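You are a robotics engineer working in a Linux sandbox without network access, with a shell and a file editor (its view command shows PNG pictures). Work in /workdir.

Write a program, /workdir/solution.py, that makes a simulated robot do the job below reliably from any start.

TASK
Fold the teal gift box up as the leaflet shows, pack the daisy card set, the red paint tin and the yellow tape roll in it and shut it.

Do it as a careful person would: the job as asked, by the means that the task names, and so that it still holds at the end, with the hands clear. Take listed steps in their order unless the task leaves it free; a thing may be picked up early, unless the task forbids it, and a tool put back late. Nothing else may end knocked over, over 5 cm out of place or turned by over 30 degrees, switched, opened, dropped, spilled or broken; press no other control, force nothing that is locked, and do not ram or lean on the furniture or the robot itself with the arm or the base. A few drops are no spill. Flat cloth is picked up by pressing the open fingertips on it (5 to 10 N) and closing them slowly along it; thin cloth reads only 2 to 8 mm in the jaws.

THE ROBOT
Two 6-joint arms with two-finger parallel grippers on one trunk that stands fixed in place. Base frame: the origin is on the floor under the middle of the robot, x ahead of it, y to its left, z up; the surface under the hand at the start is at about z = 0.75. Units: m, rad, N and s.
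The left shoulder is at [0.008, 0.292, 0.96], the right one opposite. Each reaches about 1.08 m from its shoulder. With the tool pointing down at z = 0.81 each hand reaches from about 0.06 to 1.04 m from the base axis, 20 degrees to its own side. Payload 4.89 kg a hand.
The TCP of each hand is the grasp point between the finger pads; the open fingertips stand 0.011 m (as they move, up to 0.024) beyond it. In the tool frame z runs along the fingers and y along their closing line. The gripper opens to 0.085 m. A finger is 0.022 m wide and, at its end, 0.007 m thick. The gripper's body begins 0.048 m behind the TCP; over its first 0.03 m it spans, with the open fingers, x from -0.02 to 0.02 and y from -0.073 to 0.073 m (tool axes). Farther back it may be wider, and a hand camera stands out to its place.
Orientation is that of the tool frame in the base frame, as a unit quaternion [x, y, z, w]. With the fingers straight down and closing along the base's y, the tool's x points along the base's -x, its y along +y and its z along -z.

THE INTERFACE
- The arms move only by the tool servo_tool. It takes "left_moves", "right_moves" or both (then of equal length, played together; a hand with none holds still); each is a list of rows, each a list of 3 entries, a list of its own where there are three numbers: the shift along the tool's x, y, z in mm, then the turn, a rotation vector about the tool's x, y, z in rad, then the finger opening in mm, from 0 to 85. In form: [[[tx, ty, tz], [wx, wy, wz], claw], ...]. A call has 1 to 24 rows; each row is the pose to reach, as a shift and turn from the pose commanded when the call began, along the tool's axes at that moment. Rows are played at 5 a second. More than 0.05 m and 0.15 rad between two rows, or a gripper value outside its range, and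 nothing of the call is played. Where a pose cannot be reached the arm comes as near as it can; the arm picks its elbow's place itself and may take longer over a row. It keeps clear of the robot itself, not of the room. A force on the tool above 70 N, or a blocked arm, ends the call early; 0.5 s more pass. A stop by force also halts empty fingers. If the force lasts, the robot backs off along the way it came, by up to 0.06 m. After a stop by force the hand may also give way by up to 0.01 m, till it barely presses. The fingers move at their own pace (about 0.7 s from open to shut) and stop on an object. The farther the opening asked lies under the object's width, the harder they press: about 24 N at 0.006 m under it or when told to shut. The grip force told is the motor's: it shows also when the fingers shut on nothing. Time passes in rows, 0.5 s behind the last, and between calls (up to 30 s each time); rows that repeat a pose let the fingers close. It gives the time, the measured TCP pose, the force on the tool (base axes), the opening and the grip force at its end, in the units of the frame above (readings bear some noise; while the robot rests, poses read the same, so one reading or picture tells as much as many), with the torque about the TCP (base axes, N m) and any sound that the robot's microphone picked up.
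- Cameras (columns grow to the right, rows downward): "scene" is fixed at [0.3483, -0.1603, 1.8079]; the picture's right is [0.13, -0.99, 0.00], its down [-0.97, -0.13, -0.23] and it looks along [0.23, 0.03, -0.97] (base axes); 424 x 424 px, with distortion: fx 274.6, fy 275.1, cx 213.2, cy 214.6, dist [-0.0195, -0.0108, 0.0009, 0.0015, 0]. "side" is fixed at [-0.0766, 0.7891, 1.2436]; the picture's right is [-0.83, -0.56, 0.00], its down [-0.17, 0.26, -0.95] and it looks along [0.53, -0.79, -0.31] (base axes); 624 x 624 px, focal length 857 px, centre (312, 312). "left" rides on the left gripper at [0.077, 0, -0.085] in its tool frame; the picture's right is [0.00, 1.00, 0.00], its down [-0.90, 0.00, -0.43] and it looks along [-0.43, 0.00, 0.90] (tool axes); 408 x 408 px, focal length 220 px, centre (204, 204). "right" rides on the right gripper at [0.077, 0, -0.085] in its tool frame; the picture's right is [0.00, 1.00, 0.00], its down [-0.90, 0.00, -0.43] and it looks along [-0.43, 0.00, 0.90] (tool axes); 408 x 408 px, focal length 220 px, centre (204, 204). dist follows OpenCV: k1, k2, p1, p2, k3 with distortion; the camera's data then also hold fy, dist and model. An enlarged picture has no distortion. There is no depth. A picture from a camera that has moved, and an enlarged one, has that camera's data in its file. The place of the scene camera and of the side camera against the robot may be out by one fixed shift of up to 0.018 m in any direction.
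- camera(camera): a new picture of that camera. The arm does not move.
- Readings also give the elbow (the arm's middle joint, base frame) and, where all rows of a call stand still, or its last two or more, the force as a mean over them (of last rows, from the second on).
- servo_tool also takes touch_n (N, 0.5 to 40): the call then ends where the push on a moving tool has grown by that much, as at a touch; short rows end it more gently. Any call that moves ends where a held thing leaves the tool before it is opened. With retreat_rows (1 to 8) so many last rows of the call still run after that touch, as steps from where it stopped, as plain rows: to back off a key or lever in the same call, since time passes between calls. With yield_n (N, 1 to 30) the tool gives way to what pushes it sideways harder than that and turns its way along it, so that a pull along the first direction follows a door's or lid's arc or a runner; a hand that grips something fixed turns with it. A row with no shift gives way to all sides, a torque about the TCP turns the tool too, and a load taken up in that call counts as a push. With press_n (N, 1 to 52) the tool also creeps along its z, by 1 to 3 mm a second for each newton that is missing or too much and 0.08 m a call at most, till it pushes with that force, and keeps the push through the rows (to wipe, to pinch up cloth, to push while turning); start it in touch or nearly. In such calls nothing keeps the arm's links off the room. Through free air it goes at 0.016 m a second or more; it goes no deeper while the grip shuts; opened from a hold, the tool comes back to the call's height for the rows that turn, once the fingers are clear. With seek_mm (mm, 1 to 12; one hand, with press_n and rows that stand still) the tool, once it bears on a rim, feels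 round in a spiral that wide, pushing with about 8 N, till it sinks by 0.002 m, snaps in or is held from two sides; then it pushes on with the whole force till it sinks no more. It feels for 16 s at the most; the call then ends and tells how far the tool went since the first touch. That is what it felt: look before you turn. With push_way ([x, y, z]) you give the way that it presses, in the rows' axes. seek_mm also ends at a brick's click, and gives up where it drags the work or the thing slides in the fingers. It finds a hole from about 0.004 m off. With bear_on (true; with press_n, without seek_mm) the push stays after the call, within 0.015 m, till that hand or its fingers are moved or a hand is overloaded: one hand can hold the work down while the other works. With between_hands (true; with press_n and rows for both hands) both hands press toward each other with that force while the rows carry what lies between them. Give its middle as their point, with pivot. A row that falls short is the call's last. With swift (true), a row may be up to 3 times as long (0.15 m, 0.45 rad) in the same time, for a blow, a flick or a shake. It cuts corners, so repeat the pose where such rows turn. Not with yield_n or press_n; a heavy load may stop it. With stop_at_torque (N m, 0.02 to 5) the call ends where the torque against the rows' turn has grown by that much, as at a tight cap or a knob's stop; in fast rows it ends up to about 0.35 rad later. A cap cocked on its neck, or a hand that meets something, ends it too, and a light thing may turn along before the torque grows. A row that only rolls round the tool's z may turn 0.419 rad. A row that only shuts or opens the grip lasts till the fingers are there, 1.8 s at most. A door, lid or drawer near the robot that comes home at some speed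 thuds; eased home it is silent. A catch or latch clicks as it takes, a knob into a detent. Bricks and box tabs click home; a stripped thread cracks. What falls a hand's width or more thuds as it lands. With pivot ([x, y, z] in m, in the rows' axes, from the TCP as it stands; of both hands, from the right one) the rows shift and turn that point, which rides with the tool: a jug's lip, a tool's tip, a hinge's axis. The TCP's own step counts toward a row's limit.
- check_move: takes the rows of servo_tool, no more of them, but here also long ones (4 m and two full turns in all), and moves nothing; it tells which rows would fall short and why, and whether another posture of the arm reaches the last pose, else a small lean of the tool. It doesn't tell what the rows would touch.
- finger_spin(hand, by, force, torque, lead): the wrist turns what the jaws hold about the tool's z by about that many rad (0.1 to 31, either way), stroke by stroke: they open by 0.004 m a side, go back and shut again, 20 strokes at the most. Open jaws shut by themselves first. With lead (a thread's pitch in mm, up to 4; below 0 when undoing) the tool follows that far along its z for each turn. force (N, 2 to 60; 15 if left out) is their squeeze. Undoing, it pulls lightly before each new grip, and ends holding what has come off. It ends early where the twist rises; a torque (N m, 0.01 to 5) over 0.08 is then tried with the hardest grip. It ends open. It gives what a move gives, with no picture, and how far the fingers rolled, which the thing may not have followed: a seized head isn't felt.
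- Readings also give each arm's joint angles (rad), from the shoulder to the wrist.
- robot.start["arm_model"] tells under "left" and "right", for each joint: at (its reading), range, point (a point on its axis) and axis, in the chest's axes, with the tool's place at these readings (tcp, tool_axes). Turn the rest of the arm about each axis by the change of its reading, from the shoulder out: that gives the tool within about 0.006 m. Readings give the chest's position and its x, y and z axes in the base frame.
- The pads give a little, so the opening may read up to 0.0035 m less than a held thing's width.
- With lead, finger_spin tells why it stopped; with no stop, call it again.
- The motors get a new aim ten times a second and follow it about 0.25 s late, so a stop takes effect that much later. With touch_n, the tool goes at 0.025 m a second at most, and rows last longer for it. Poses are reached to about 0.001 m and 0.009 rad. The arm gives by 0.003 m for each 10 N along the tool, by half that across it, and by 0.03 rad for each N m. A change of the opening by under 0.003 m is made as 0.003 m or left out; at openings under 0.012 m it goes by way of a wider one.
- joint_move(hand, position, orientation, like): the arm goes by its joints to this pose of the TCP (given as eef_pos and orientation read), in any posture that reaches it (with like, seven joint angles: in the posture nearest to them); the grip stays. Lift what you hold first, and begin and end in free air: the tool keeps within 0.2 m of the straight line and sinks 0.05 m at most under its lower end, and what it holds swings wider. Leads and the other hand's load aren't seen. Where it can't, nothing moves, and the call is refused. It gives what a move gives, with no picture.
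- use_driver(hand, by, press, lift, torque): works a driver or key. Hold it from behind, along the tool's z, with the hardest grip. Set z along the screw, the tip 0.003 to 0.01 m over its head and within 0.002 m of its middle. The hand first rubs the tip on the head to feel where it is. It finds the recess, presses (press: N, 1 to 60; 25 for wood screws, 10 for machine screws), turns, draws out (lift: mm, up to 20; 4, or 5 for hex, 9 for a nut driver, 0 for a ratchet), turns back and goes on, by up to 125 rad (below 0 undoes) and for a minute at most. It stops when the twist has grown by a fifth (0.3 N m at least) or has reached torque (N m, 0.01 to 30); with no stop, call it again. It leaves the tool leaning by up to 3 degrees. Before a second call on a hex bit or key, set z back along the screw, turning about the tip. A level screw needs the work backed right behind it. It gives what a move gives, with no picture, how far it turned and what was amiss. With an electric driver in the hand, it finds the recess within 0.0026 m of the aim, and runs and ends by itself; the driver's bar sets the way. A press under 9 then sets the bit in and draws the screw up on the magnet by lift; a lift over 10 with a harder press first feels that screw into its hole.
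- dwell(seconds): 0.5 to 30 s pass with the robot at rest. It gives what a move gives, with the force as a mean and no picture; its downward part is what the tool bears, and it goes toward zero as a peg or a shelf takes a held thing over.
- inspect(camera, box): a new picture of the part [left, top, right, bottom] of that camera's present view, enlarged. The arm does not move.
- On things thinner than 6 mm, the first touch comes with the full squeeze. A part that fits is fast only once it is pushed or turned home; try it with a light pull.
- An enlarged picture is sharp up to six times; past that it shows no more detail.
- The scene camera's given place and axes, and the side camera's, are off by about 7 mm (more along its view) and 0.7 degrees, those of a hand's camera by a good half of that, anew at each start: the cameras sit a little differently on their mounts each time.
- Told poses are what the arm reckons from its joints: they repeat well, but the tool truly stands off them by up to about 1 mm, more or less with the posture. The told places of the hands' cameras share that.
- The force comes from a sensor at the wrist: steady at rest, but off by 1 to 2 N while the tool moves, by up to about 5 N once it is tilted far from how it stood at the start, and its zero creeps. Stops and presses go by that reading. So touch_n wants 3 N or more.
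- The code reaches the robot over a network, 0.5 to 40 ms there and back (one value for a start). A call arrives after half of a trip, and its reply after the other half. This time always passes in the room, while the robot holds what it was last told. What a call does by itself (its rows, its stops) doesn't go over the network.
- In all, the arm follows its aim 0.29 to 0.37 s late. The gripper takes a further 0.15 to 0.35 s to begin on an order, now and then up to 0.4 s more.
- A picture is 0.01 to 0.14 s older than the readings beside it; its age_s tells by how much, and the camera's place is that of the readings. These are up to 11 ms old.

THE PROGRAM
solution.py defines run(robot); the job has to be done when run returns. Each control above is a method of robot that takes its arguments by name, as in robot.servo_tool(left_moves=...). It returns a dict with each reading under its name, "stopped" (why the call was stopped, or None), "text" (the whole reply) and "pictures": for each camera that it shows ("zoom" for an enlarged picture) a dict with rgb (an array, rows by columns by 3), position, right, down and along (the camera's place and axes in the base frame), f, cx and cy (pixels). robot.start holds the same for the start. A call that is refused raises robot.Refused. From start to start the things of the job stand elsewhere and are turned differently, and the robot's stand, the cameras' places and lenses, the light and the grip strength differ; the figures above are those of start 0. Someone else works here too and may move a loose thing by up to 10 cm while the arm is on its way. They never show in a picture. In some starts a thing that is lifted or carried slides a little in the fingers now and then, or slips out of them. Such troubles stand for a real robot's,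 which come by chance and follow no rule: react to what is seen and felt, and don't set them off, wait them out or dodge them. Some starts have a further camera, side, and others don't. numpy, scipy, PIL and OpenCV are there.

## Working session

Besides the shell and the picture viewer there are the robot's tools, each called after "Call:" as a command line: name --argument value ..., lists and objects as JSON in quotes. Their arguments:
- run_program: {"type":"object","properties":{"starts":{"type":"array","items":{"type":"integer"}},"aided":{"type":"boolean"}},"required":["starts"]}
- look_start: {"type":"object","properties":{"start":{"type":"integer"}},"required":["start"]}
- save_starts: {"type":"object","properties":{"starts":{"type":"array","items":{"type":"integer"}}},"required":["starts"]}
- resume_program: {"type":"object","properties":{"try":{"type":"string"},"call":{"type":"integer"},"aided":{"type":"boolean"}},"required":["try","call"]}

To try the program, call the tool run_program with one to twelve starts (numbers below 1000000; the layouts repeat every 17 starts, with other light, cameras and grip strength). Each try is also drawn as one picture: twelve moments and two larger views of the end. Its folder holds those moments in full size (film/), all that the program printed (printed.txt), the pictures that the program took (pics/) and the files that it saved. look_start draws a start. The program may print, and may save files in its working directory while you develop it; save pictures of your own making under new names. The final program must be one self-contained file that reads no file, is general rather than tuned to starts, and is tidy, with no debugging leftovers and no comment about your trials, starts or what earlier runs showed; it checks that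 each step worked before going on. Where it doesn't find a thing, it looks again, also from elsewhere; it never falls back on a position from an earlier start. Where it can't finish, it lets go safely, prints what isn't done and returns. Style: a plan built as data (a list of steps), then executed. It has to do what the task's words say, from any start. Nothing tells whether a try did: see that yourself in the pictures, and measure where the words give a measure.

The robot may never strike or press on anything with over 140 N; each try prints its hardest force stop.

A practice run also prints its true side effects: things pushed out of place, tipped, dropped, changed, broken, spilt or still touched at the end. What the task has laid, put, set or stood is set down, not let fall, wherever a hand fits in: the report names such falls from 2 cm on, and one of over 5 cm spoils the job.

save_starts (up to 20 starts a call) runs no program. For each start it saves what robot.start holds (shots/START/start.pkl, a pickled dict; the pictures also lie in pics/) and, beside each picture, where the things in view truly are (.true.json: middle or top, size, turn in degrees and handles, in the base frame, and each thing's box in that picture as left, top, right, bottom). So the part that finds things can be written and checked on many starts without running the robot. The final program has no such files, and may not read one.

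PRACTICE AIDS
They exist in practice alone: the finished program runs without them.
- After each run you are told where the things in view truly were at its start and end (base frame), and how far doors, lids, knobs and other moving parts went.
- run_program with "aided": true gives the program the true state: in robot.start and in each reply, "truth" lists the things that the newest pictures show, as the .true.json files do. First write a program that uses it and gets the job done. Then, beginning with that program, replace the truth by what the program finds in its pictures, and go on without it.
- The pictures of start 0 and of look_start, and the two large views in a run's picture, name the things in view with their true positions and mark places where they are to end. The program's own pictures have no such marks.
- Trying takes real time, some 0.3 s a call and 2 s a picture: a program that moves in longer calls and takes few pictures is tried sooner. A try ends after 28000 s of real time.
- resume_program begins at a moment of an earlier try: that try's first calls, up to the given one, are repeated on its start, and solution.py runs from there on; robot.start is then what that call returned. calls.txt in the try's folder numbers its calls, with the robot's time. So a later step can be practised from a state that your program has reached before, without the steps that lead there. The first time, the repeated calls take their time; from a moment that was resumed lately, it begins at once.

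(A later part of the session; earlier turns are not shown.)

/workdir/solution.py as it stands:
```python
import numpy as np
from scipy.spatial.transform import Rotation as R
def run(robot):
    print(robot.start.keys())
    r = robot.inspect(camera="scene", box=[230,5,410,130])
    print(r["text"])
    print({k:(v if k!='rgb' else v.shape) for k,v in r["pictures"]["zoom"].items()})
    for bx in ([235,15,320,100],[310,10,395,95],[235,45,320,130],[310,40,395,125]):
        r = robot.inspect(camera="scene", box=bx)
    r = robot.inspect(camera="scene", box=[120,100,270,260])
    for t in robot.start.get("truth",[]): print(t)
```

```bash
cd /workdir && ls -R runs/002_start9 && head -c 2500 runs/002_start9/printed.txt; cat runs/002_start9/calls.txt
```

```text
runs/002_start9:
calls.txt
film
film.png
pics
printed.txt
solution.py

runs/002_start9/film:
00_0s.png
01_0s.png
02_0s.png
03_0s.png
04_0s.png
05_0s.png
06_0s.png
07_0s.png
08_0s.png
09_0s.png
10_0s.png
11_0s.png

runs/002_start9/pics:
000_left.json
000_left.png
000_right.json
000_right.png
000_scene.json
000_scene.png
000_side.json
000_side.png
001_zoom.json
001_zoom.png
002_zoom.json
002_zoom.png
003_zoom.json
003_zoom.png
004_zoom.json
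004_zoom.png
005_zoom.json
005_zoom.png
006_zoom.json
006_zoom.png
dict_keys(['stopped', 'text', 't', 'left_eef_pos', 'left_orientation', 'left_ft_force', 'left_ft_torque', 'left_gripper_width', 'left_grip_force', 'left_joint angles', 'left_elbow', 'right_eef_pos', 'right_orientation', 'right_ft_force', 'right_ft_torque', 'right_gripper_width', 'right_grip_force', 'right_joint angles', 'right_elbow', 'chest position', 'chest axes', 'truth', 'pictures', 'arm_model'])
2.34 times; it has an f, cx and cy of its own
{'position': array([ 0.1501, -0.1086,  2.0995]), 'right': array([-0.2991, -0.9542,  0.    ]), 'down': array([-0.9144,  0.2866, -0.2859]), 'along': array([ 0.2728, -0.0855, -0.9583]), 'f': 1182.3, 'cx': -39.3, 'cy': 506.6, 'age_s': 0.019, 'rgb': (424, 424, 3)}
{'name': 'teal gift box', 'centre': [0.614, -0.215, 0.751], 'size': [0.183, 0.138, 0.003], 'yaw': -87.0, 'tilt': 0, 'foot_top_z': [0.75, 0.753]}
{'name': 'daisy card set', 'centre': [0.406, -0.076, 0.759], 'size': [0.078, 0.055, 0.018], 'yaw': -8.0, 'tilt': 0, 'foot_top_z': [0.75, 0.768]}
{'name': 'teal gift box inside', 'top': [0.616, -0.215, 0.753], 'size': [0.156, 0.101], 'yaw': -87.0}
{'name': 'red paint tin', 'centre': [0.681, 0.016, 0.76], 'size': [0.074, 0.049, 0.02], 'yaw': 17.0, 'tilt': 0, 'foot_top_z': [0.75, 0.77]}
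{'name': 'yellow tape roll', 'centre': [0.62, -0.418, 0.759], 'size': [0.044, 0.044, 0.019], 'yaw': 82.0, 'tilt': 0, 'foot_top_z': [0.75, 0.769]}
{'name': 'teal gift box right front ear', 'centre': [0.531, -0.331, 0.751], 'handles': [[0.514, -0.328, 0.751]], 'moves': 'turns', 'axis': [-0.06, 1.0, 0.0], 'pivot': [0.555, -0.33, 0.751], 'now': 0.0, 'shut_open': [90.0, 0.0]}
{'name': 'teal gift box right side', 'centre': [0.621, -0.326, 0.751], 'moves': 'turns', 'axis': [-1.0, -0.06, 0.0], 'pivot': [0.619, -0.307, 0.751], 'now': 0.0, 'shut_open': [90.0, 0.0]}
{'name': 'teal gift box right back ear', 'centre': [0.708, -0.32, 0.751], 'handles': [[0.723, -0.315, 0.751]], 'moves': 'turns', 'axis': [0.06, -1.0, 0.0], 'pivot': [0.686, -0.323, 0.751], 'now': 0.0, 'shut_open': [90.0, 0.0]}
{'name': 'teal gift box front wall', 'centre': [0.526, -0.221, 0.751], 'moves': 'turns', 'axis': [-0.06, 1.0, 0.0], 'pivot': [0.545, -0.22, 0.751], 'now': -0.0, 'shut_open': [90.0, 0.0]}
{'name': 'teal gift box wall top', 'centre': [0.504, -0.222, 0.751], 'moves': 'turns', 'axis': [-0.06, 1.0, 0.0], 'pivot': [0.507, -0.222, 0.751], 'now': -0.0, 'shut_open': [90.0, 0.0]}
{'name': 'teal gift box inner wall', 'centre': [0.482, -0.223, 0.751], 'handles': [[0.471, -0.221 0.0 s inspect
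2 0.1 s inspect
3 0.1 s inspect
4 0.1 s inspect
5 0.1 s inspect
6 0.1 s inspect
```

```bash
cd /workdir && python3 -c "
from PIL import Image
im=Image.new('RGB',(1700,1700))
for i,s in enumerate([2,3,4,5]):
    a=Image.open(f'runs/002_start9/pics/00{s}_zoom.png'); print(a.size)
    im.paste(a.resize((848,848),Image.LANCZOS),(850*(i%2),850*(i//2)))
im.save('/tmp/m.png')
Image.open('runs/002_start9/pics/006_zoom.png').resize((1000,1000),Image.LANCZOS).save('/tmp/m2.png')
"
```

```text
(424, 424)
(424, 424)
(424, 424)
(424, 424)
```

View /tmp/m.png

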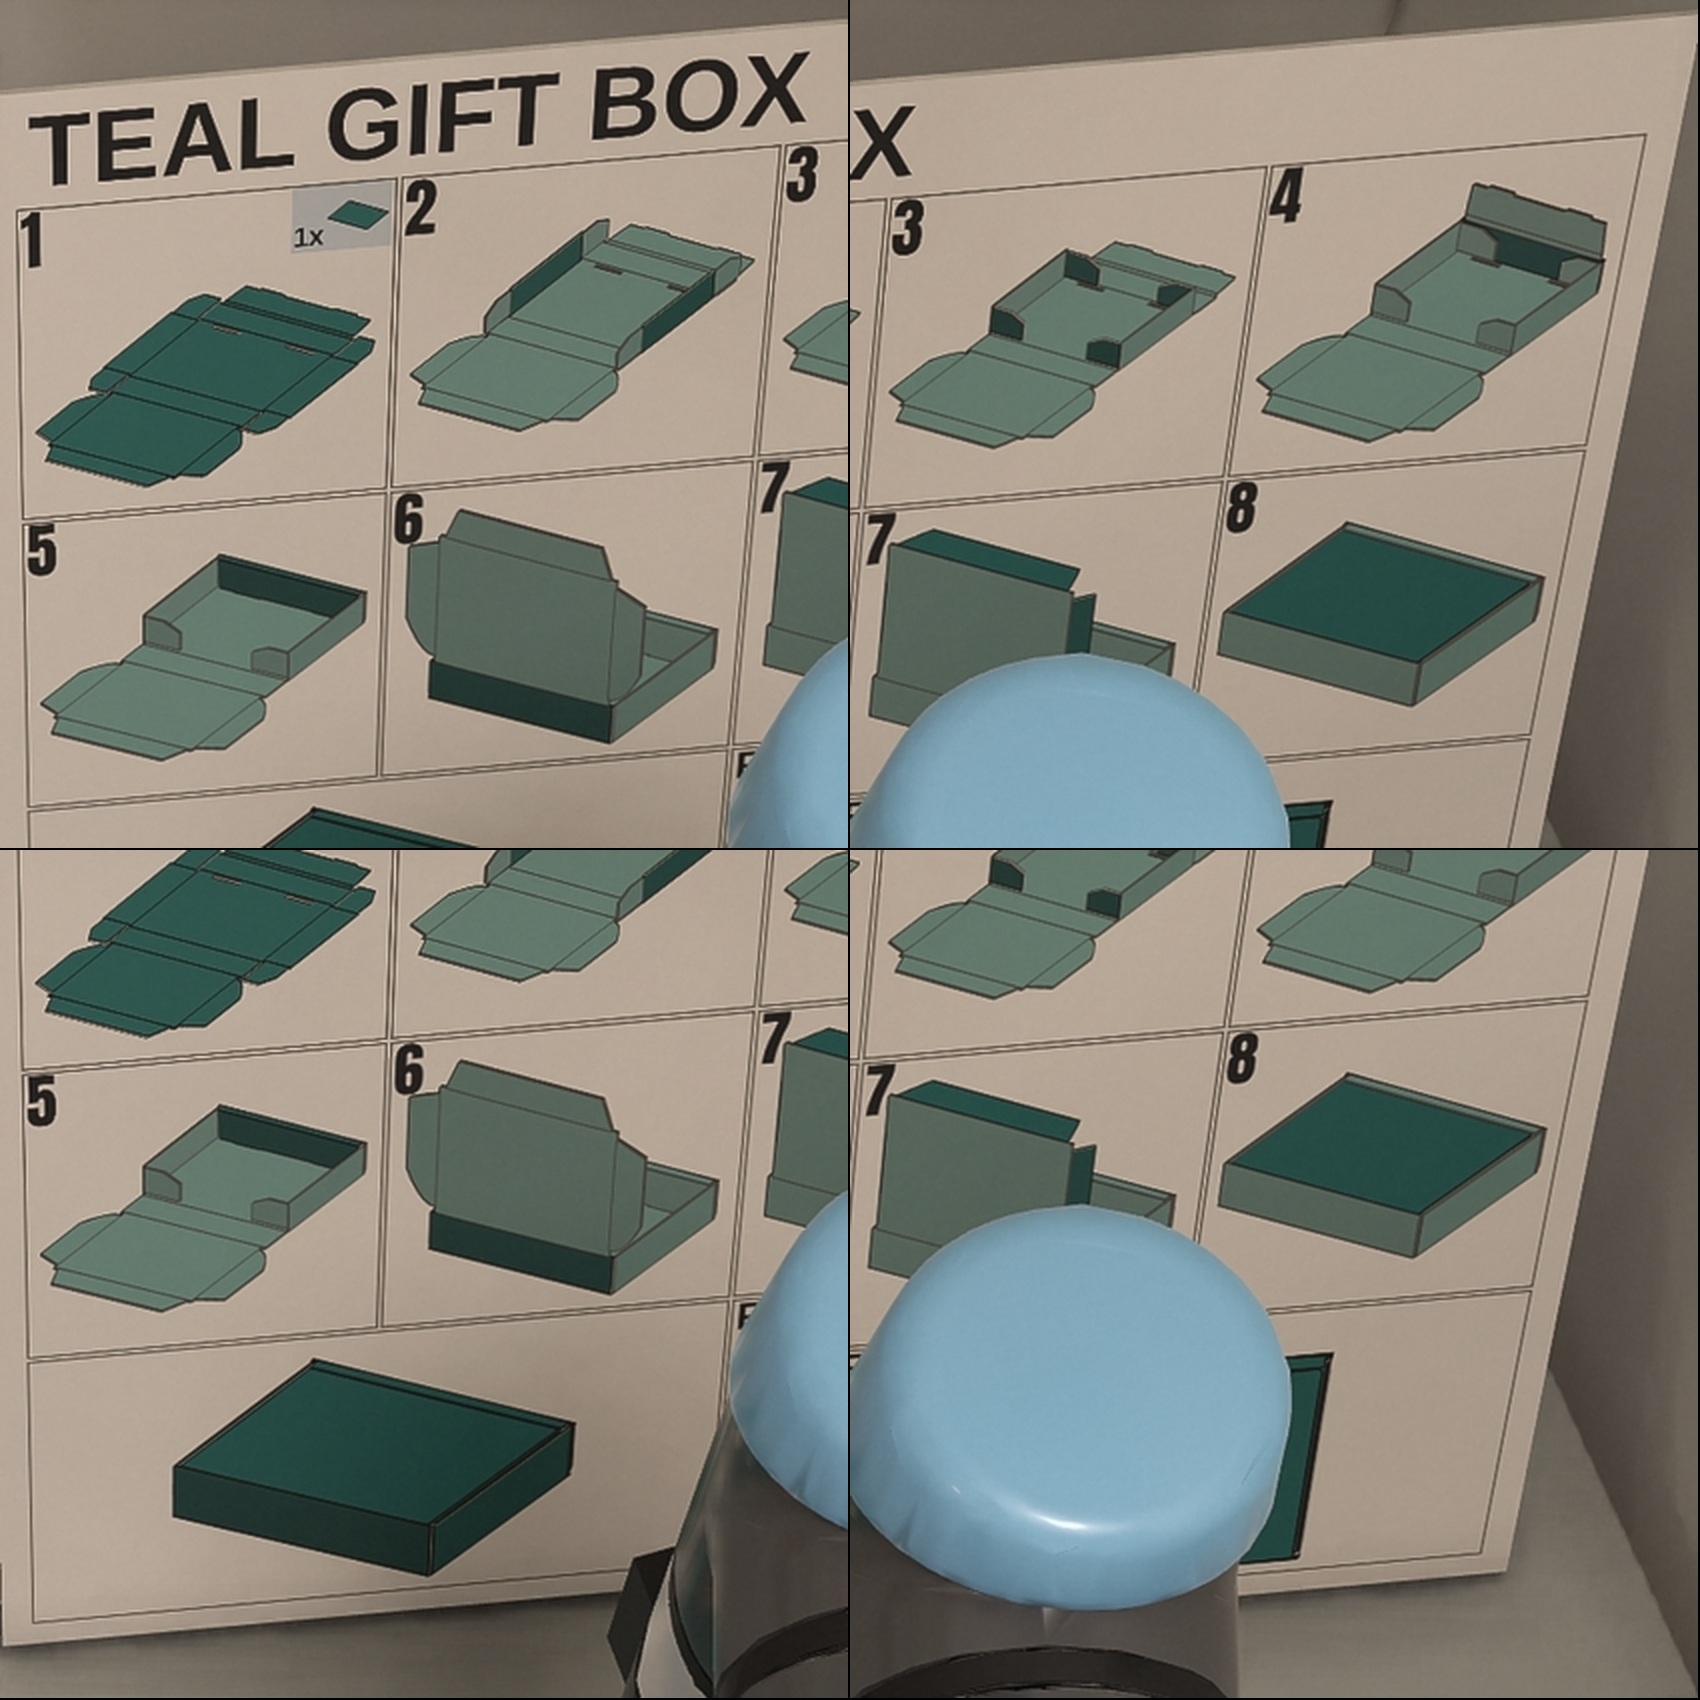

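View /tmp/m2.png

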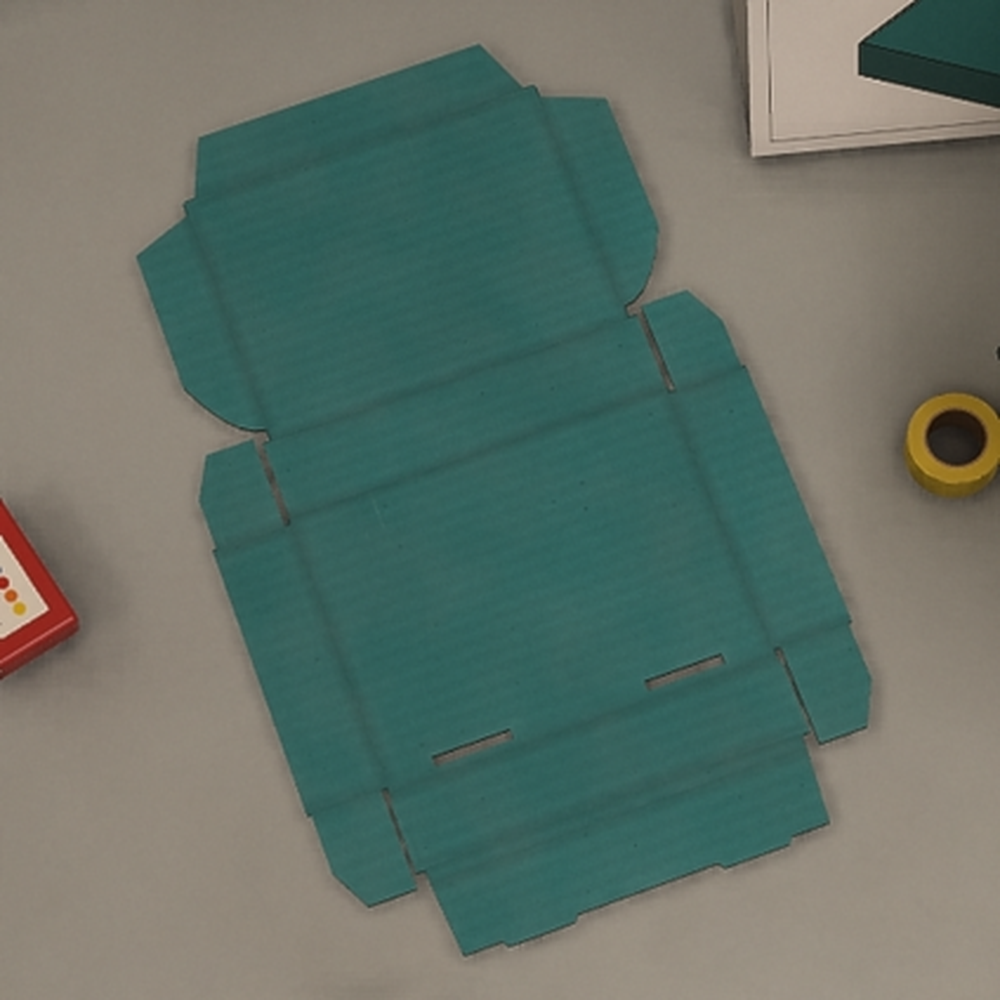

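```bash
cd /workdir && mkdir -p dev && cat > dev/geo.py <<'EOF'
import json,pickle,numpy as np,collections
acc=collections.defaultdict(list)
poses={}
for s in range(17):
    T={}
    for c in ['scene','right','left','side']:
        for t in json.load(open(f'shots/{s}/pics/000_{c}.true.json'))['things']: T[t['name']]=t
    poses[s]=T
est={s:(np.array(T['teal gift box']['centre'][:2]),np.radians(T['teal gift box']['yaw'])) for s,T in poses.items()}
def pts(T):
    o={'base':T['teal gift box']['centre'][:2]}
    if 'teal gift box inside' in T: o['inside']=T['teal gift box inside']['top'][:2]
    for n,t in T.items():
        if 'pivot' in t:
            n=n.replace('teal gift box ','')
            o[n+' pivot']=t['pivot'][:2]; o[n+' centre']=t['centre'][:2]
            if 'handles' in t:o[n+' handle']=t['handles'][0][:2]
    return o
for it in range(10):
    acc=collections.defaultdict(list)
    for s,T in poses.items():
        c,a=est[s]; Rm=np.array([[np.cos(a),-np.sin(a)],[np.sin(a),np.cos(a)]])
        for n,p in pts(T).items(): acc[n].append(Rm.T@(np.array(p)-c))
    M={n:np.mean(v,0) for n,v in acc.items()}
    for s,T in poses.items():
        P=pts(T); A=np.array([M[n] for n in P]); B=np.array([P[n] for n in P])
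        a0,b0=A.mean(0),B.mean(0); H=(A-a0).T@(B-b0); a=np.arctan2(H[0,1]-H[1,0],H[0,0]+H[1,1])
        Rm=np.array([[np.cos(a),-np.sin(a)],[np.sin(a),np.cos(a)]]); est[s]=(b0-Rm@a0,a)
for n in sorted(M): print(f'{n:32s}',np.round(M[n]*1000,1),np.round(np.std(acc[n],0)*1000,1),len(acc[n]))
pickle.dump(est,open('dev/est.pkl','wb'))
print({s:(np.round(c,4).tolist(),round(float(np.degrees(a)),2)) for s,(c,a) in est.items()})
EOF
python3 dev/geo.py
```

```text
back wall centre                 [-0.3 88.3] [0.3 0.3] 16
back wall pivot                  [-0.3 69.1] [0.2 0.3] 16
base                             [-0.  0.] [0.3 0.3] 17
front wall centre                [  0.3 -88.5] [0.3 0.3] 15
front wall pivot                 [  0.3 -69.1] [0.3 0.2] 15
inner wall centre                [   0.4 -132.7] [0.2 0.3] 11
inner wall handle                [   0.3 -143.3] [0.2 0.3] 11
inner wall pivot                 [   0.5 -114. ] [0.2 0.3] 11
inside                           [-0.   1.5] [0.3 0.2] 17
left back ear centre             [-110.7   87.1] [0.2 0.2] 16
left back ear handle             [-103.   102.8] [0.2 0.3] 16
left back ear pivot              [-111.4   65.2] [0.3 0.3] 16
left front ear centre            [-110.   -89.6] [0.3 0.3] 16
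left front ear handle            [-102.1 -107.2] [0.3 0.3] 16
left front ear pivot             [-111.1  -66.1] [0.3 0.3] 16
left lid wing centre             [-101.5  173.4] [0.2 0.3] 12
left lid wing handle             [-109.8  181.6] [0.3 0.2] 12
left lid wing pivot              [-87.6 170.9] [0.3 0.2] 12
left side centre                 [-110.6   -0.5] [0.3 0.3] 17
left side pivot                  [-91.4  -0.4] [0.2 0.3] 17
lid centre                       [ -0.7 171.2] [0.1 0.2] 8
lid flap centre                  [ -1.  249.9] [0.2 0.3] 6
lid flap handle                  [ -0.9 257.1] [0.2 0.1] 6
lid flap pivot                   [ -1.  234.8] [0.3 0.2] 6
lid pivot                        [ -0.4 107. ] [0.3 0.3] 8
right back ear centre            [110.1  87.8] [0.2 0.3] 14
right back ear handle            [105.9 103.5] [0.3 0.3] 14
right back ear pivot             [111.   66.1] [0.3 0.3] 14
right front ear centre           [110.7 -88.8] [0.3 0.2] 15
right front ear handle           [ 106.7 -106.4] [0.3 0.2] 15
right front ear pivot            [111.4 -65.5] [0.2 0.3] 15
right lid wing centre            [100.2 174.2] [0.2 0.3] 6
right lid wing handle            [108.3 182.1] [0.3 0.4] 6
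right lid wing pivot             [ 86.3 171.7] [0.3 0.2] 6
right side centre                [110.6   0.3] [0.3 0.2] 13
right side pivot                 [91.4  0.3] [0.4 0.3] 13
wall top centre                  [   0.5 -110.7] [0.3 0.4] 13
wall top pivot                   [   0.3 -107.1] [0.2 0.3] 13
{0: ([0.5812, -0.1456], 106.88), 1: ([0.3881, -0.2318], 147.14), 2: ([0.4783, -0.2033], -64.1), 3: ([0.4922, -0.118], 71.94), 4: ([0.6797, -0.1068], -61.6), 5: ([0.4974, -0.0672], -127.14), 6: ([0.5481, -0.1298], 99.79), 7: ([0.6938, -0.1293], -71.02), 8: ([0.6697, -0.1555], -77.92), 9: ([0.614, -0.2154], -86.78), 10: ([0.7065, -0.097], -88.86), 11: ([0.4365, -0.3567], -25.97), 12: ([0.5316, -0.197], -67.11), 13: ([0.6204, -0.0239], -59.78), 14: ([0.5008, -0.1866], -70.0), 15: ([0.6238, -0.1111], -98.92), 16: ([0.7017, -0.1734], 69.16)}
```

```bash
cd /workdir
cat > dev/lib.py <<'EOF'
import numpy as np
import cv2
from scipy.spatial.transform import Rotation as Rot

TABLE = 0.75
DOWN = np.array([[-1., 0, 0], [0, 1, 0], [0, 0, -1]])
np.set_printoptions(precision=4, suppress=True, linewidth=160)

def rx(d): return Rot.from_euler('x', d, degrees=True).as_matrix()
def ry(d): return Rot.from_euler('y', d, degrees=True).as_matrix()
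def rz(d): return Rot.from_euler('z', d, degrees=True).as_matrix()
def V(*a): return np.array(a, float)

class Bot:
    def __init__(s, robot):
        s.r = robot
        s.last = robot.start
        s.cmd = {}
        s.grip = {}
        s.n = 0
        for h in ('left', 'right'):
            s.sync(h)
            s.grip[h] = min(85., robot.start[h + '_gripper_width'] * 1000)
    def meas(s, h):
        return np.array(s.last[h + '_eef_pos'], float), Rot.from_quat(s.last[h + '_orientation']).as_matrix()
    def force(s, h):
        return np.array(s.last[h + '_ft_force'], float)
    def sync(s, h):
        s.cmd[h] = s.meas(h)
    def rows(s, paths, **kw):
        """paths: hand -> list of (pos, R, grip), equal length"""
        n = len(next(iter(paths.values())))
        for i in range(0, n, 24):
            args = {}
            for h, path in paths.items():
                p0, R0 = s.cmd[h]
                args[h + '_moves'] = [[(R0.T @ (p - p0) * 1000).tolist(), Rot.from_matrix(R0.T @ R).as_rotvec().tolist(), float(g)] for p, R, g in path[i:i + 24]]
            s.last = s.r.servo_tool(**args, **kw); s.n += 1
            for h, path in paths.items():
                p, R, g = path[i:i + 24][-1]
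                s.grip[h] = g
                if s.last['stopped'] or 'press_n' in kw: s.sync(h)
                else: s.cmd[h] = (p, R)
            if s.last['stopped']:
                print('   stopped:', s.last['stopped'])
                return s.last['stopped']
    def go(s, step=0.03, turn=0.12, hold=0, left=None, right=None, **kw):
        """waypoints (pos, R, grip) for each hand; None keeps"""
        W = {h: (w if isinstance(w, list) else [w]) for h, w in (('left', left), ('right', right)) if w is not None}
        n = max(len(w) for w in W.values())
        cur = {h: (*s.cmd[h], s.grip[h]) for h in W}
        paths = {h: [] for h in W}
        for i in range(n):
            nxt = {}
            k = 1
            for h, w in W.items():
                t = w[min(i, len(w) - 1)]
                nxt[h] = tuple(c if v is None else v for c, v in zip(cur[h], t))
                k = max(k, np.linalg.norm(nxt[h][0] - cur[h][0]) / step, Rot.from_matrix(cur[h][1].T @ nxt[h][1]).magnitude() / turn)
            k = int(np.ceil(k - 1e-6))
            for h in W:
                rv = Rot.from_matrix(cur[h][1].T @ nxt[h][1]).as_rotvec()
                for j in range(1, k + 1):
                    f = j / k
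                    paths[h].append((cur[h][0] + f * (nxt[h][0] - cur[h][0]), cur[h][1] @ Rot.from_rotvec(f * rv).as_matrix(), cur[h][2] + f * (nxt[h][2] - cur[h][2])))
            cur = nxt
        for h in W: paths[h] += [paths[h][-1]] * hold
        return s.rows(paths, **kw)
    def show(s, tag=''):
        o = f'[{s.n}] {tag}'
        for h in ('left', 'right'):
            p, R = s.meas(h)
            e = (p - s.cmd[h][0]) * 1000
            o += f" | {h[0]} p{np.round(p*1000,1)} e{np.round(e,1)} F{np.round(s.force(h),1)} w{s.last[h+'_gripper_width']*1000:.1f}"
        print(o)
    def cam(s, c):
        s.n += 1
        r = s.r.camera(camera=c); s.seen = r
        return r['pictures'][c]
    def zoom(s, c, centre, radius):
        p = s.r.start['pictures'][c] if c in s.r.start.get('pictures', {}) and c in ('scene', 'side') else CAMS[c]
        d = np.array(centre) - p['position']; z = d @ p['along']
        u, v = p['cx'] + p['f'] * (d @ p['right']) / z, p['cy'] + p['f'] * (d @ p['down']) / z
        k = p['f'] * radius / z; N = p['rgb'].shape[0]
        u, v = np.clip([u, v], k, N - k)
        s.n += 1
        r = s.r.inspect(camera=c, box=[int(u - k), int(v - k), int(u + k), int(v + k)]); s.seen = r
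        return r['pictures']['zoom']
    def angles(s, tag=''):
        o = []
        for t in s.seen.get('truth', []):
            if 'now' in t: o.append(''.join(w[0] for w in t['name'].split()[3:]).upper() + f"={t['now']:.0f}")
            if t['name'] == 'teal gift box': o.append(f"box{t['centre']} yaw{t['yaw']} tilt{t['tilt']}")
        print(f'[{s.n}] {tag} ANG', ' '.join(sorted(o)))
CAMS = {}
EOF
cat > dev/mk.sh <<'EOF'
#!/bin/bash
cd /workdir; cat "$@" > solution.py; python3 -m py_compile solution.py
EOF
chmod +x dev/mk.sh
cat > dev/e1.py <<'EOF'
def run(robot):
    b = Bot(robot)
    C = V(0.614, -0.2154, 0.75); B = rz(-86.55)
    def W(x, y, z): return C + B @ V(x, y, z) / 1000
    D = B @ rz(90) @ DOWN
    tipL = lambda p, R: p - R[:, 2] * 0.024
    b.go(left=(W(-60, 0, 250), D, 0), right=(W(250, 0, 250), D, 0))
    print(b.last['text'], b.last.get('pictures', {}).keys())
    b.show()
    b.cam('left'); b.angles()
    b.go(left=(W(-60, 0, 45), D, 0)); b.show()
    b.go(left=(W(-60, 0, 15), D, 0), step=0.002, touch_n=4); b.show('touch base')
    print(b.last['text'])
    b.go(left=(None, None, 0), hold=2); b.show('still')
    b.go(left=(b.cmd['left'][0] + V(0, 0, 0.02), None, 0), hold=2); b.show('up')
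    b.go(left=(W(-160, 0, 45), D, 0)); b.show()
    b.go(left=(W(-160, 0, 15), D, 0), step=0.002, touch_n=4); b.show('touch table')
    b.go(left=(None, None, 0), hold=2); b.show('still')
    b.zoom('side', W(-160, 0, 100), 0.13)
    b.go(left=(W(-160, 0, 45), D, 85)); b.show()
    b.go(left=(W(-160, 0, 45), rz(45) @ D, 85)); b.show()
    b.zoom('side', W(-160, 0, 120), 0.13)
    print(robot.start['pictures']['side']['position'])
    # look at left gripper with the right camera
    b.go(left=(V(0.5, 0.1, 0.95), DOWN, 85), right=(V(0.5, -0.2, 1.0), DOWN, 85))
    R = rx(60) @ rz(90) @ DOWN
    b.go(right=(V(0.5, -0.12, 0.95), R, 85)); b.show()
    b.cam('right')
    b.go(left=(V(0.5, 0.1, 0.95), rz(90) @ DOWN, 85)); b.cam('right')
    b.go(left=(V(0.5, 0.1, 0.95), rz(90) @ DOWN, 0), hold=5); b.cam('right')
EOF
dev/mk.sh dev/lib.py dev/e1.py
```

```text
(no output)
```

Call:
run_program --starts '[9]' --aided true

```text
start 9: the program ran to its end; ended at 32 s after 20 calls; force stops 0; side effects: none; picture: runs/003_start9/film.png
truly, at the start (base frame, m): teal gift box middle [0.614, -0.215, 0.751], turned -87.0 degrees; daisy card set middle [0.406, -0.076, 0.759], turned -8.0 degrees; teal gift box inside top [0.616, -0.215, 0.753], turned -87.0 degrees; red paint tin middle [0.681, 0.016, 0.76], turned 17.0 degrees; yellow tape roll middle [0.62, -0.418, 0.759], turned 82.0 degrees; teal gift box right front ear middle [0.531, -0.331, 0.751], turned to 0.0 degrees (shut 90.0, open 0.0); teal gift box right side middle [0.621, -0.326, 0.751], turned to 0.0 degrees (shut 90.0, open 0.0); teal gift box right back ear middle [0.708, -0.32, 0.751], turned to 0.0 degrees (shut 90.0, open 0.0); teal gift box front wall middle [0.526, -0.221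, 0.751], turned to -0.0 degrees (shut 90.0, open 0.0); teal gift box wall top middle [0.504, -0.222, 0.751], turned to -0.0 degrees (shut 90.0, open 0.0); teal gift box inner wall middle [0.482, -0.223, 0.751], turned to 0.0 degrees (shut 90.0, open 0.0); teal gift box left side middle [0.607, -0.105, 0.751], turned to 0.0 degrees (shut 90.0, open 0.0); teal gift box left front ear middle [0.518, -0.111, 0.751], turned to 0.0 degrees (shut 90.0, open 0.0); leaflet middle [0.84, -0.6, 0.883], turned -101.0 degrees; teal gift box left back ear middle [0.695, -0.1, 0.751], turned to 0.0 degrees (shut 90.0, open 0.0); teal gift box back wall middle [0.702, -0.21, 0.751], turned to -0.0 degrees (shut 90.0, open 0.0)
truly, at the end (base frame, m): teal gift box middle [0.614, -0.215, 0.752], turned -87.0 degrees; daisy card set middle [0.406, -0.076, 0.759], turned -8.0 degrees; teal gift box inside top [0.616, -0.215, 0.753], turned -87.0 degrees; red paint tin middle [0.681, 0.016, 0.76], turned 17.0 degrees; yellow tape roll middle [0.62, -0.418, 0.759], turned 82.0 degrees; teal gift box left front ear middle [0.518, -0.111, 0.752], turned to 0.0 degrees (shut 90.0, open 0.0); teal gift box wall top middle [0.504, -0.222, 0.752], turned to -0.0 degrees (shut 90.0, open 0.0); teal gift box front wall middle [0.526, -0.221, 0.752], turned to 0.0 degrees (shut 90.0, open 0.0); teal gift box inner wall middle [0.482, -0.223, 0.752], turned to -0.0 degrees (shut 90.0, open 0.0); teal gift box left side middle [0.608, -0.105, 0.752], turned to 0.0 degrees (shut 90.0, open 0.0); teal gift box left back ear middle [0.695, -0.1, 0.752], turned to 0.0 degrees (shut 90.0, open 0.0); teal gift box right front ear middle [0.532, -0.331, 0.752], turned to 0.0 degrees (shut 90.0, open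 0.0); teal gift box back wall middle [0.702, -0.21, 0.751], turned to -0.0 degrees (shut 90.0, open 0.0); teal gift box right side middle [0.621, -0.326, 0.752], turned to -0.0 degrees (shut 90.0, open 0.0); teal gift box left lid wing middle [0.782, -0.104, 0.751], turned to 0.0 degrees (shut 90.0, open 0.0); teal gift box right back ear middle [0.708, -0.32, 0.752], turned to 0.0 degrees (shut 90.0, open 0.0)
truly, parts that move: teal gift box right front ear turns from 90 (shut) to 0 (open) degrees: 0 at the start, 0 to 0 on the way, 0 at the end; teal gift box right side turns from 90 (shut) to 0 (open) degrees: 0 at the start, 0 to 0 on the way, -0 at the end; teal gift box right back ear turns from 90 (shut) to 0 (open) degrees: 0 at the start, 0 to 0 on the way, 0 at the end; teal gift box front wall turns from 90 (shut) to 0 (open) degrees: -0 at the start, -0 to -0 on the way, 0 at the end; teal gift box wall top turns from 90 (shut) to 0 (open) degrees: -0 at the start, -0 to -0 on the way, -0 at the end; teal gift box inner wall turns from 90 (shut) to 0 (open) degrees: 0 at the start, 0 to 0 on the way, -0 at the end; teal gift box left side turns from 90 (shut) to 0 (open) degrees: 0 at the start, 0 to 0 on the way, 0 at the end; teal gift box left front ear turns from 90 (shut) to 0 (open) degrees: 0 at the start, 0 to 0 on the way, 0 at the end
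ed; the commanded pose now lies on the row's line, as far along as the tool got
[4] touch base | l p[ 610.2 -155.3  776.9] e[0. 0. 0.] F[0.5 0.2 1.2] w0.0 | r p[ 628.7 -464.8  999.7] e[-0.3  0.1 -0.3] F[-0.3  0.4 -0.5] w0.0
t: 7.4
left_eef_pos: [0.6102, -0.1553, 0.7769]
left_orientation: [-0.027, 1.0, 0.001, 0.0]
left_ft_force: [0.5, 0.2, 1.2]
left_ft_torque: [-0.02, 0.08, 0.01]
left_gripper_width: 0.0
left_grip_force: 25.1
left_joint angles: [0.639, 0.939, 0.0, 1.141, 2.08, 1.573, 0.695]
left_elbow: [0.3312, 0.2099, 1.2111]
right_eef_pos: [0.6287, -0.4648, 0.9997]
right_orientation: [-0.029, 1.0, -0.002, -0.001]
right_ft_force: [-0.3, 0.4, -0.5]
right_ft_torque: [-0.07, -0.04, 0.0]
right_gripper_width: 0.0
right_grip_force: 27.7
right_joint angles: [-0.314, 0.206, 0.0, 1.716, 1.92, 1.574, -0.372]
right_elbow: [0.145, -0.4401, 1.3761]
left joints allow a turn about the tool's z of: [3.665, -2.269]
chest position: [-0.0001, -0.0, 0.9599]
chest axes: [[1.0, 0.0, 0.0], [0.0, 1.0, 0.0], [0.0, 0.0, 1.0]]
stopped in row 11 (left hand): the force on the tool changed by as much as was asked; the commanded pose now lies on the row's line, as far along as the tool got
[5] still | l p[ 610.2 -155.2  776.9] e[0.  0.1 0. ] F[0.4 0.2 0.6] w0.0 | r p[ 628.7 -464.8  999.7] e[-0.3  0.1 -0.3] F[-0.5  0.6  0.1] w0.0
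[6] up | l p[ 610.1 -155.6  797.1] e[-0.1 -0.3  0.2] F[ 0.3  0.6 -0.4] w0.0 | r p[ 628.7 -464.8  999.7] e[-0.3  0.1 -0.3] F[-0.3  0.9 -0.2] w0.0
[7]  | l p[603.4 -56.1 794.6] e[-1.  -0.4 -0.4] F[ 0.1 -0.3  0.4] w0.0 | r p[ 628.8 -464.7  999.6] e[-0.2  0.2 -0.4] F[-0.4  1.1 -0.3] w0.0
   stopped: stopped in row 13 (left hand): the force on the tool changed by as much as was asked; the commanded pose now lies on the row's line, as far along as the tool got
[8] touch table | l p[603.4 -56.4 773.9] e[0. 0. 0.] F[0.  0.6 0.9] w0.0 | r p[ 628.7 -464.8  999.7] e[-0.3  0.1 -0.3] F[-0.4  1.  -0.1] w0.0
[9] still | l p[603.5 -56.4 773.9] e[0.1 0.  0. ] F[0.1 0.6 0.5] w0.0 | r p[ 628.7 -464.8  999.7] e[-0.3  0.1 -0.3] F[-0.1  0.7 -0.2] w0.0
[11]  | l p[604.5 -55.1 795.1] e[0.1 0.6 0.1] F[ 0.1  0.6 -0.3] w85.3 | r p[ 628.7 -464.8  999.7] e[-0.3  0.1 -0.3] F[-0.6  0.6  0. ] w0.0
[12]  | l p[604.5 -55.1 795. ] e[0.1 0.6 0. ] F[0.4 0.3 0. ] w85.3 | r p[ 628.7 -464.8  999.7] e[-0.3  0.1 -0.3] F[-0.8  0.7 -0.2] w0.0
[0.1519 0.4761 1.1406]
[15]  | l p[499.4 100.9 949.3] e[-0.6  0.9 -0.7] F[ 0.2  0.1 -0.3] w85.3 | r p[ 500.2 -120.3  949. ] e[ 0.2 -0.3 -1. ] F[-0.5 -2.  -1.9] w85.3
```

```bash
cd /workdir && head -32 runs/003_start9/printed.txt | cut -c1-400; ls runs/003_start9/pics; cat > dev/mont.py <<'EOF'
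import sys,glob
from PIL import Image, ImageDraw
# usage: mont.py size cols files...
sz=int(sys.argv[1]); cols=int(sys.argv[2]); fs=sys.argv[3:]
rows=(len(fs)+cols-1)//cols
im=Image.new('RGB',(sz*cols,sz*rows))
for i,f in enumerate(fs):
    a=Image.open(f).convert('RGB').resize((sz,sz),Image.LANCZOS)
    ImageDraw.Draw(a).text((3,3),f.split('/')[-1][:-4],fill=(255,255,0))
    im.paste(a,(sz*(i%cols),sz*(i//cols)))
im.save('/tmp/m.png')
EOF
python3 dev/mont.py 520 3 $(ls runs/003_start9/pics/*.png | grep -v 000_)
```

```text
t: 2.7
left_eef_pos: [0.6097, -0.1562, 0.9998]
left_orientation: [-0.028, 1.0, 0.002, 0.0]
left_ft_force: [0.1, 0.4, 0.5]
left_ft_torque: [-0.06, 0.02, 0.0]
left_gripper_width: 0.0
left_grip_force: 28.7
left_joint angles: [0.641, 0.766, 0.0, 0.867, 1.63, 1.573, 0.696]
left_elbow: [0.2919, 0.238, 1.2659]
right_eef_pos: [0.6286, -0.4648, 1.0001]
right_orientation: [-0.029, 1.0, -0.002, -0.002]
right_ft_force: [0.0, 0.6, -0.5]
right_ft_torque: [-0.1, 0.01, -0.01]
right_gripper_width: 0.0
right_grip_force: 27.9
right_joint angles: [-0.314, 0.206, 0.0, 1.714, 1.918, 1.574, -0.372]
right_elbow: [0.1443, -0.4399, 1.3759]
left joints allow a turn about the tool's z of: [3.665, -2.269]
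right joints allow a turn about the tool's z of: [3.316, -2.618]
chest position: [-0.0002, -0.0, 0.9599]
chest axes: [[1.0, 0.0, 0.0001], [0.0, 1.0, 0.0], [-0.0001, 0.0, 1.0]] dict_keys([])
[1]  | l p[ 609.7 -156.2  999.8] e[-0.7 -0.7 -0.2] F[0.1 0.4 0.5] w0.0 | r p[ 628.6 -464.8 1000.1] e[-0.4  0.1  0.1] F[ 0.   0.6 -0.5] w0.0
[2]  ANG BW=-0 FW=-0 IW=0 LBE=0 LFE=0 LS=0 RBE=0 RFE=0 RS=0 WT=-0 box[0.614, -0.215, 0.751] yaw-87.0 tilt0
[3]  | l p[ 610.2 -155.4  795.4] e[-0.2  0.1  0.4] F[0.2 0.1 0.1] w0.0 | r p[ 628.7 -464.8  999.7] e[-0.3  0.1 -0.3] F[-0.4  0.4  0.1] w0.0
   stopped: stopped in row 11 (left hand): the force on the tool changed by as much as was asked; the commanded pose now lies on the row's line, as far along as the tool got
[4] touch base | l p[ 610.2 -155.3  776.9] e[0. 0. 0.] F[0.5 0.2 1.2] w0.0 | r p[ 628.7 -464.8  999.7] e[-0.3  0.1 -0.3] F[-0.3  0.4 -0.5] w0.0
t: 7.4
left_eef_pos: [0.6102, -0.1553, 0.7769]
left_orientation: [-0.027, 1.0, 0.001, 0.0]
left_ft_force: [0.5, 0.2, 1.2]
left_ft_torque: [-0.02, 0.08, 0.01]
left_gripper_width: 0.0
000_left.json
000_left.png
000_right.json
000_right.png
000_scene.json
000_scene.png
000_side.json
000_side.png
002_left.json
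002_left.png
012_zoom.json
012_zoom.png
015_zoom.json
015_zoom.png
019_right.json
019_right.png
022_right.json
022_right.png
024_right.json
024_right.png
```

View /tmp/m.png

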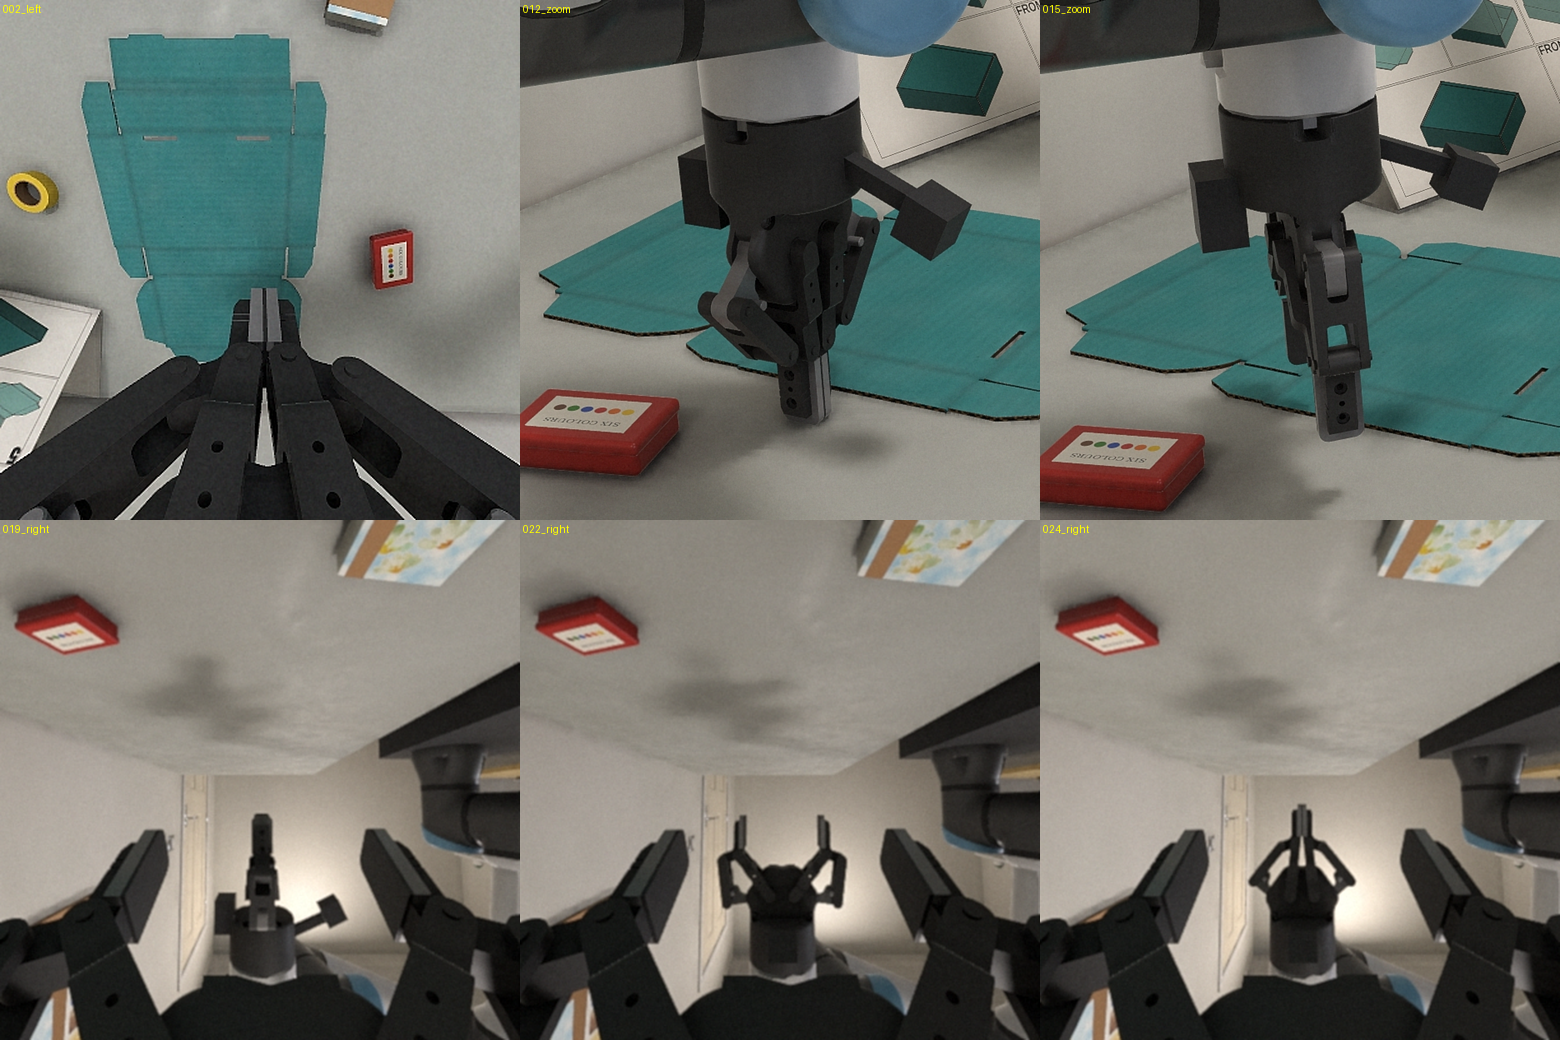

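```bash
cd /workdir && sed -i "s/print('   stopped:', s.last\['stopped'\])/print('   stopped:', s.last['stopped'][8:90])/" dev/lib.py && cat > dev/e2.py <<'EOF'
def run(robot):
    b = Bot(robot)
    C = V(0.614, -0.2154, 0.75); B = rz(-86.55)
    def W(x, y, z): return C + B @ V(x, y, z) / 1000
    def T(x, y, z, R, g=0): return (W(x, y, z) - B @ R[:, 2] * 0.024, B @ R, g)
    RL = ry(-20) @ DOWN
    RR = rz(180) @ DOWN
    b.go(left=T(-40, 0, 150, RL), right=T(150, 0, 150, rz(90) @ DOWN))
    b.go(left=T(-40, 0, 20, RL), right=T(150, 0, 15, RR)); b.show()
    b.go(left=T(-40, 0, 0, RL), step=0.002, touch_n=4); b.show('touch base')
    b.go(left=(b.cmd['left'][0] - V(0, 0, 0.004), None, 0), step=0.002); b.show('press')
    b.go(right=T(147, 0, -4, RR), step=0.002, touch_n=3); b.show('touch table')
    z0 = (b.cmd['right'][0][2] - 0.774) * 1000 + 0.2
    b.go(right=T(147, 0, z0, RR)); b.show()
    b.go(right=T(135, 0, z0, RR), step=0.001, touch_n=4); b.show('edge')
    x0 = (B.T @ (b.cmd['right'][0] - C))[0] * 1000 - 11
    print('edge at', x0, 'z0', z0)
    L = x0 - 91.4 - 0.8
    def arc(a): return T(91.4 + 11 + L * np.cos(np.radians(a)), 0, z0 + L * np.sin(np.radians(a)), RR)
    b.go(right=arc(0)); b.show('preload')
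    for a in range(10, 61, 10):
        b.go(right=[arc(a - 5), arc(a)], hold=2); b.show(f'arc {a}')
        if a % 20 == 0: b.zoom('side', W(60, 0, 40), 0.13); b.angles()
    b.go(right=T(160, 0, 40, RR)); b.show('away')
    b.zoom('side', W(60, 0, 40), 0.13); b.angles()
EOF
dev/mk.sh dev/lib.py dev/e2.py
```

```text
(no output)
```

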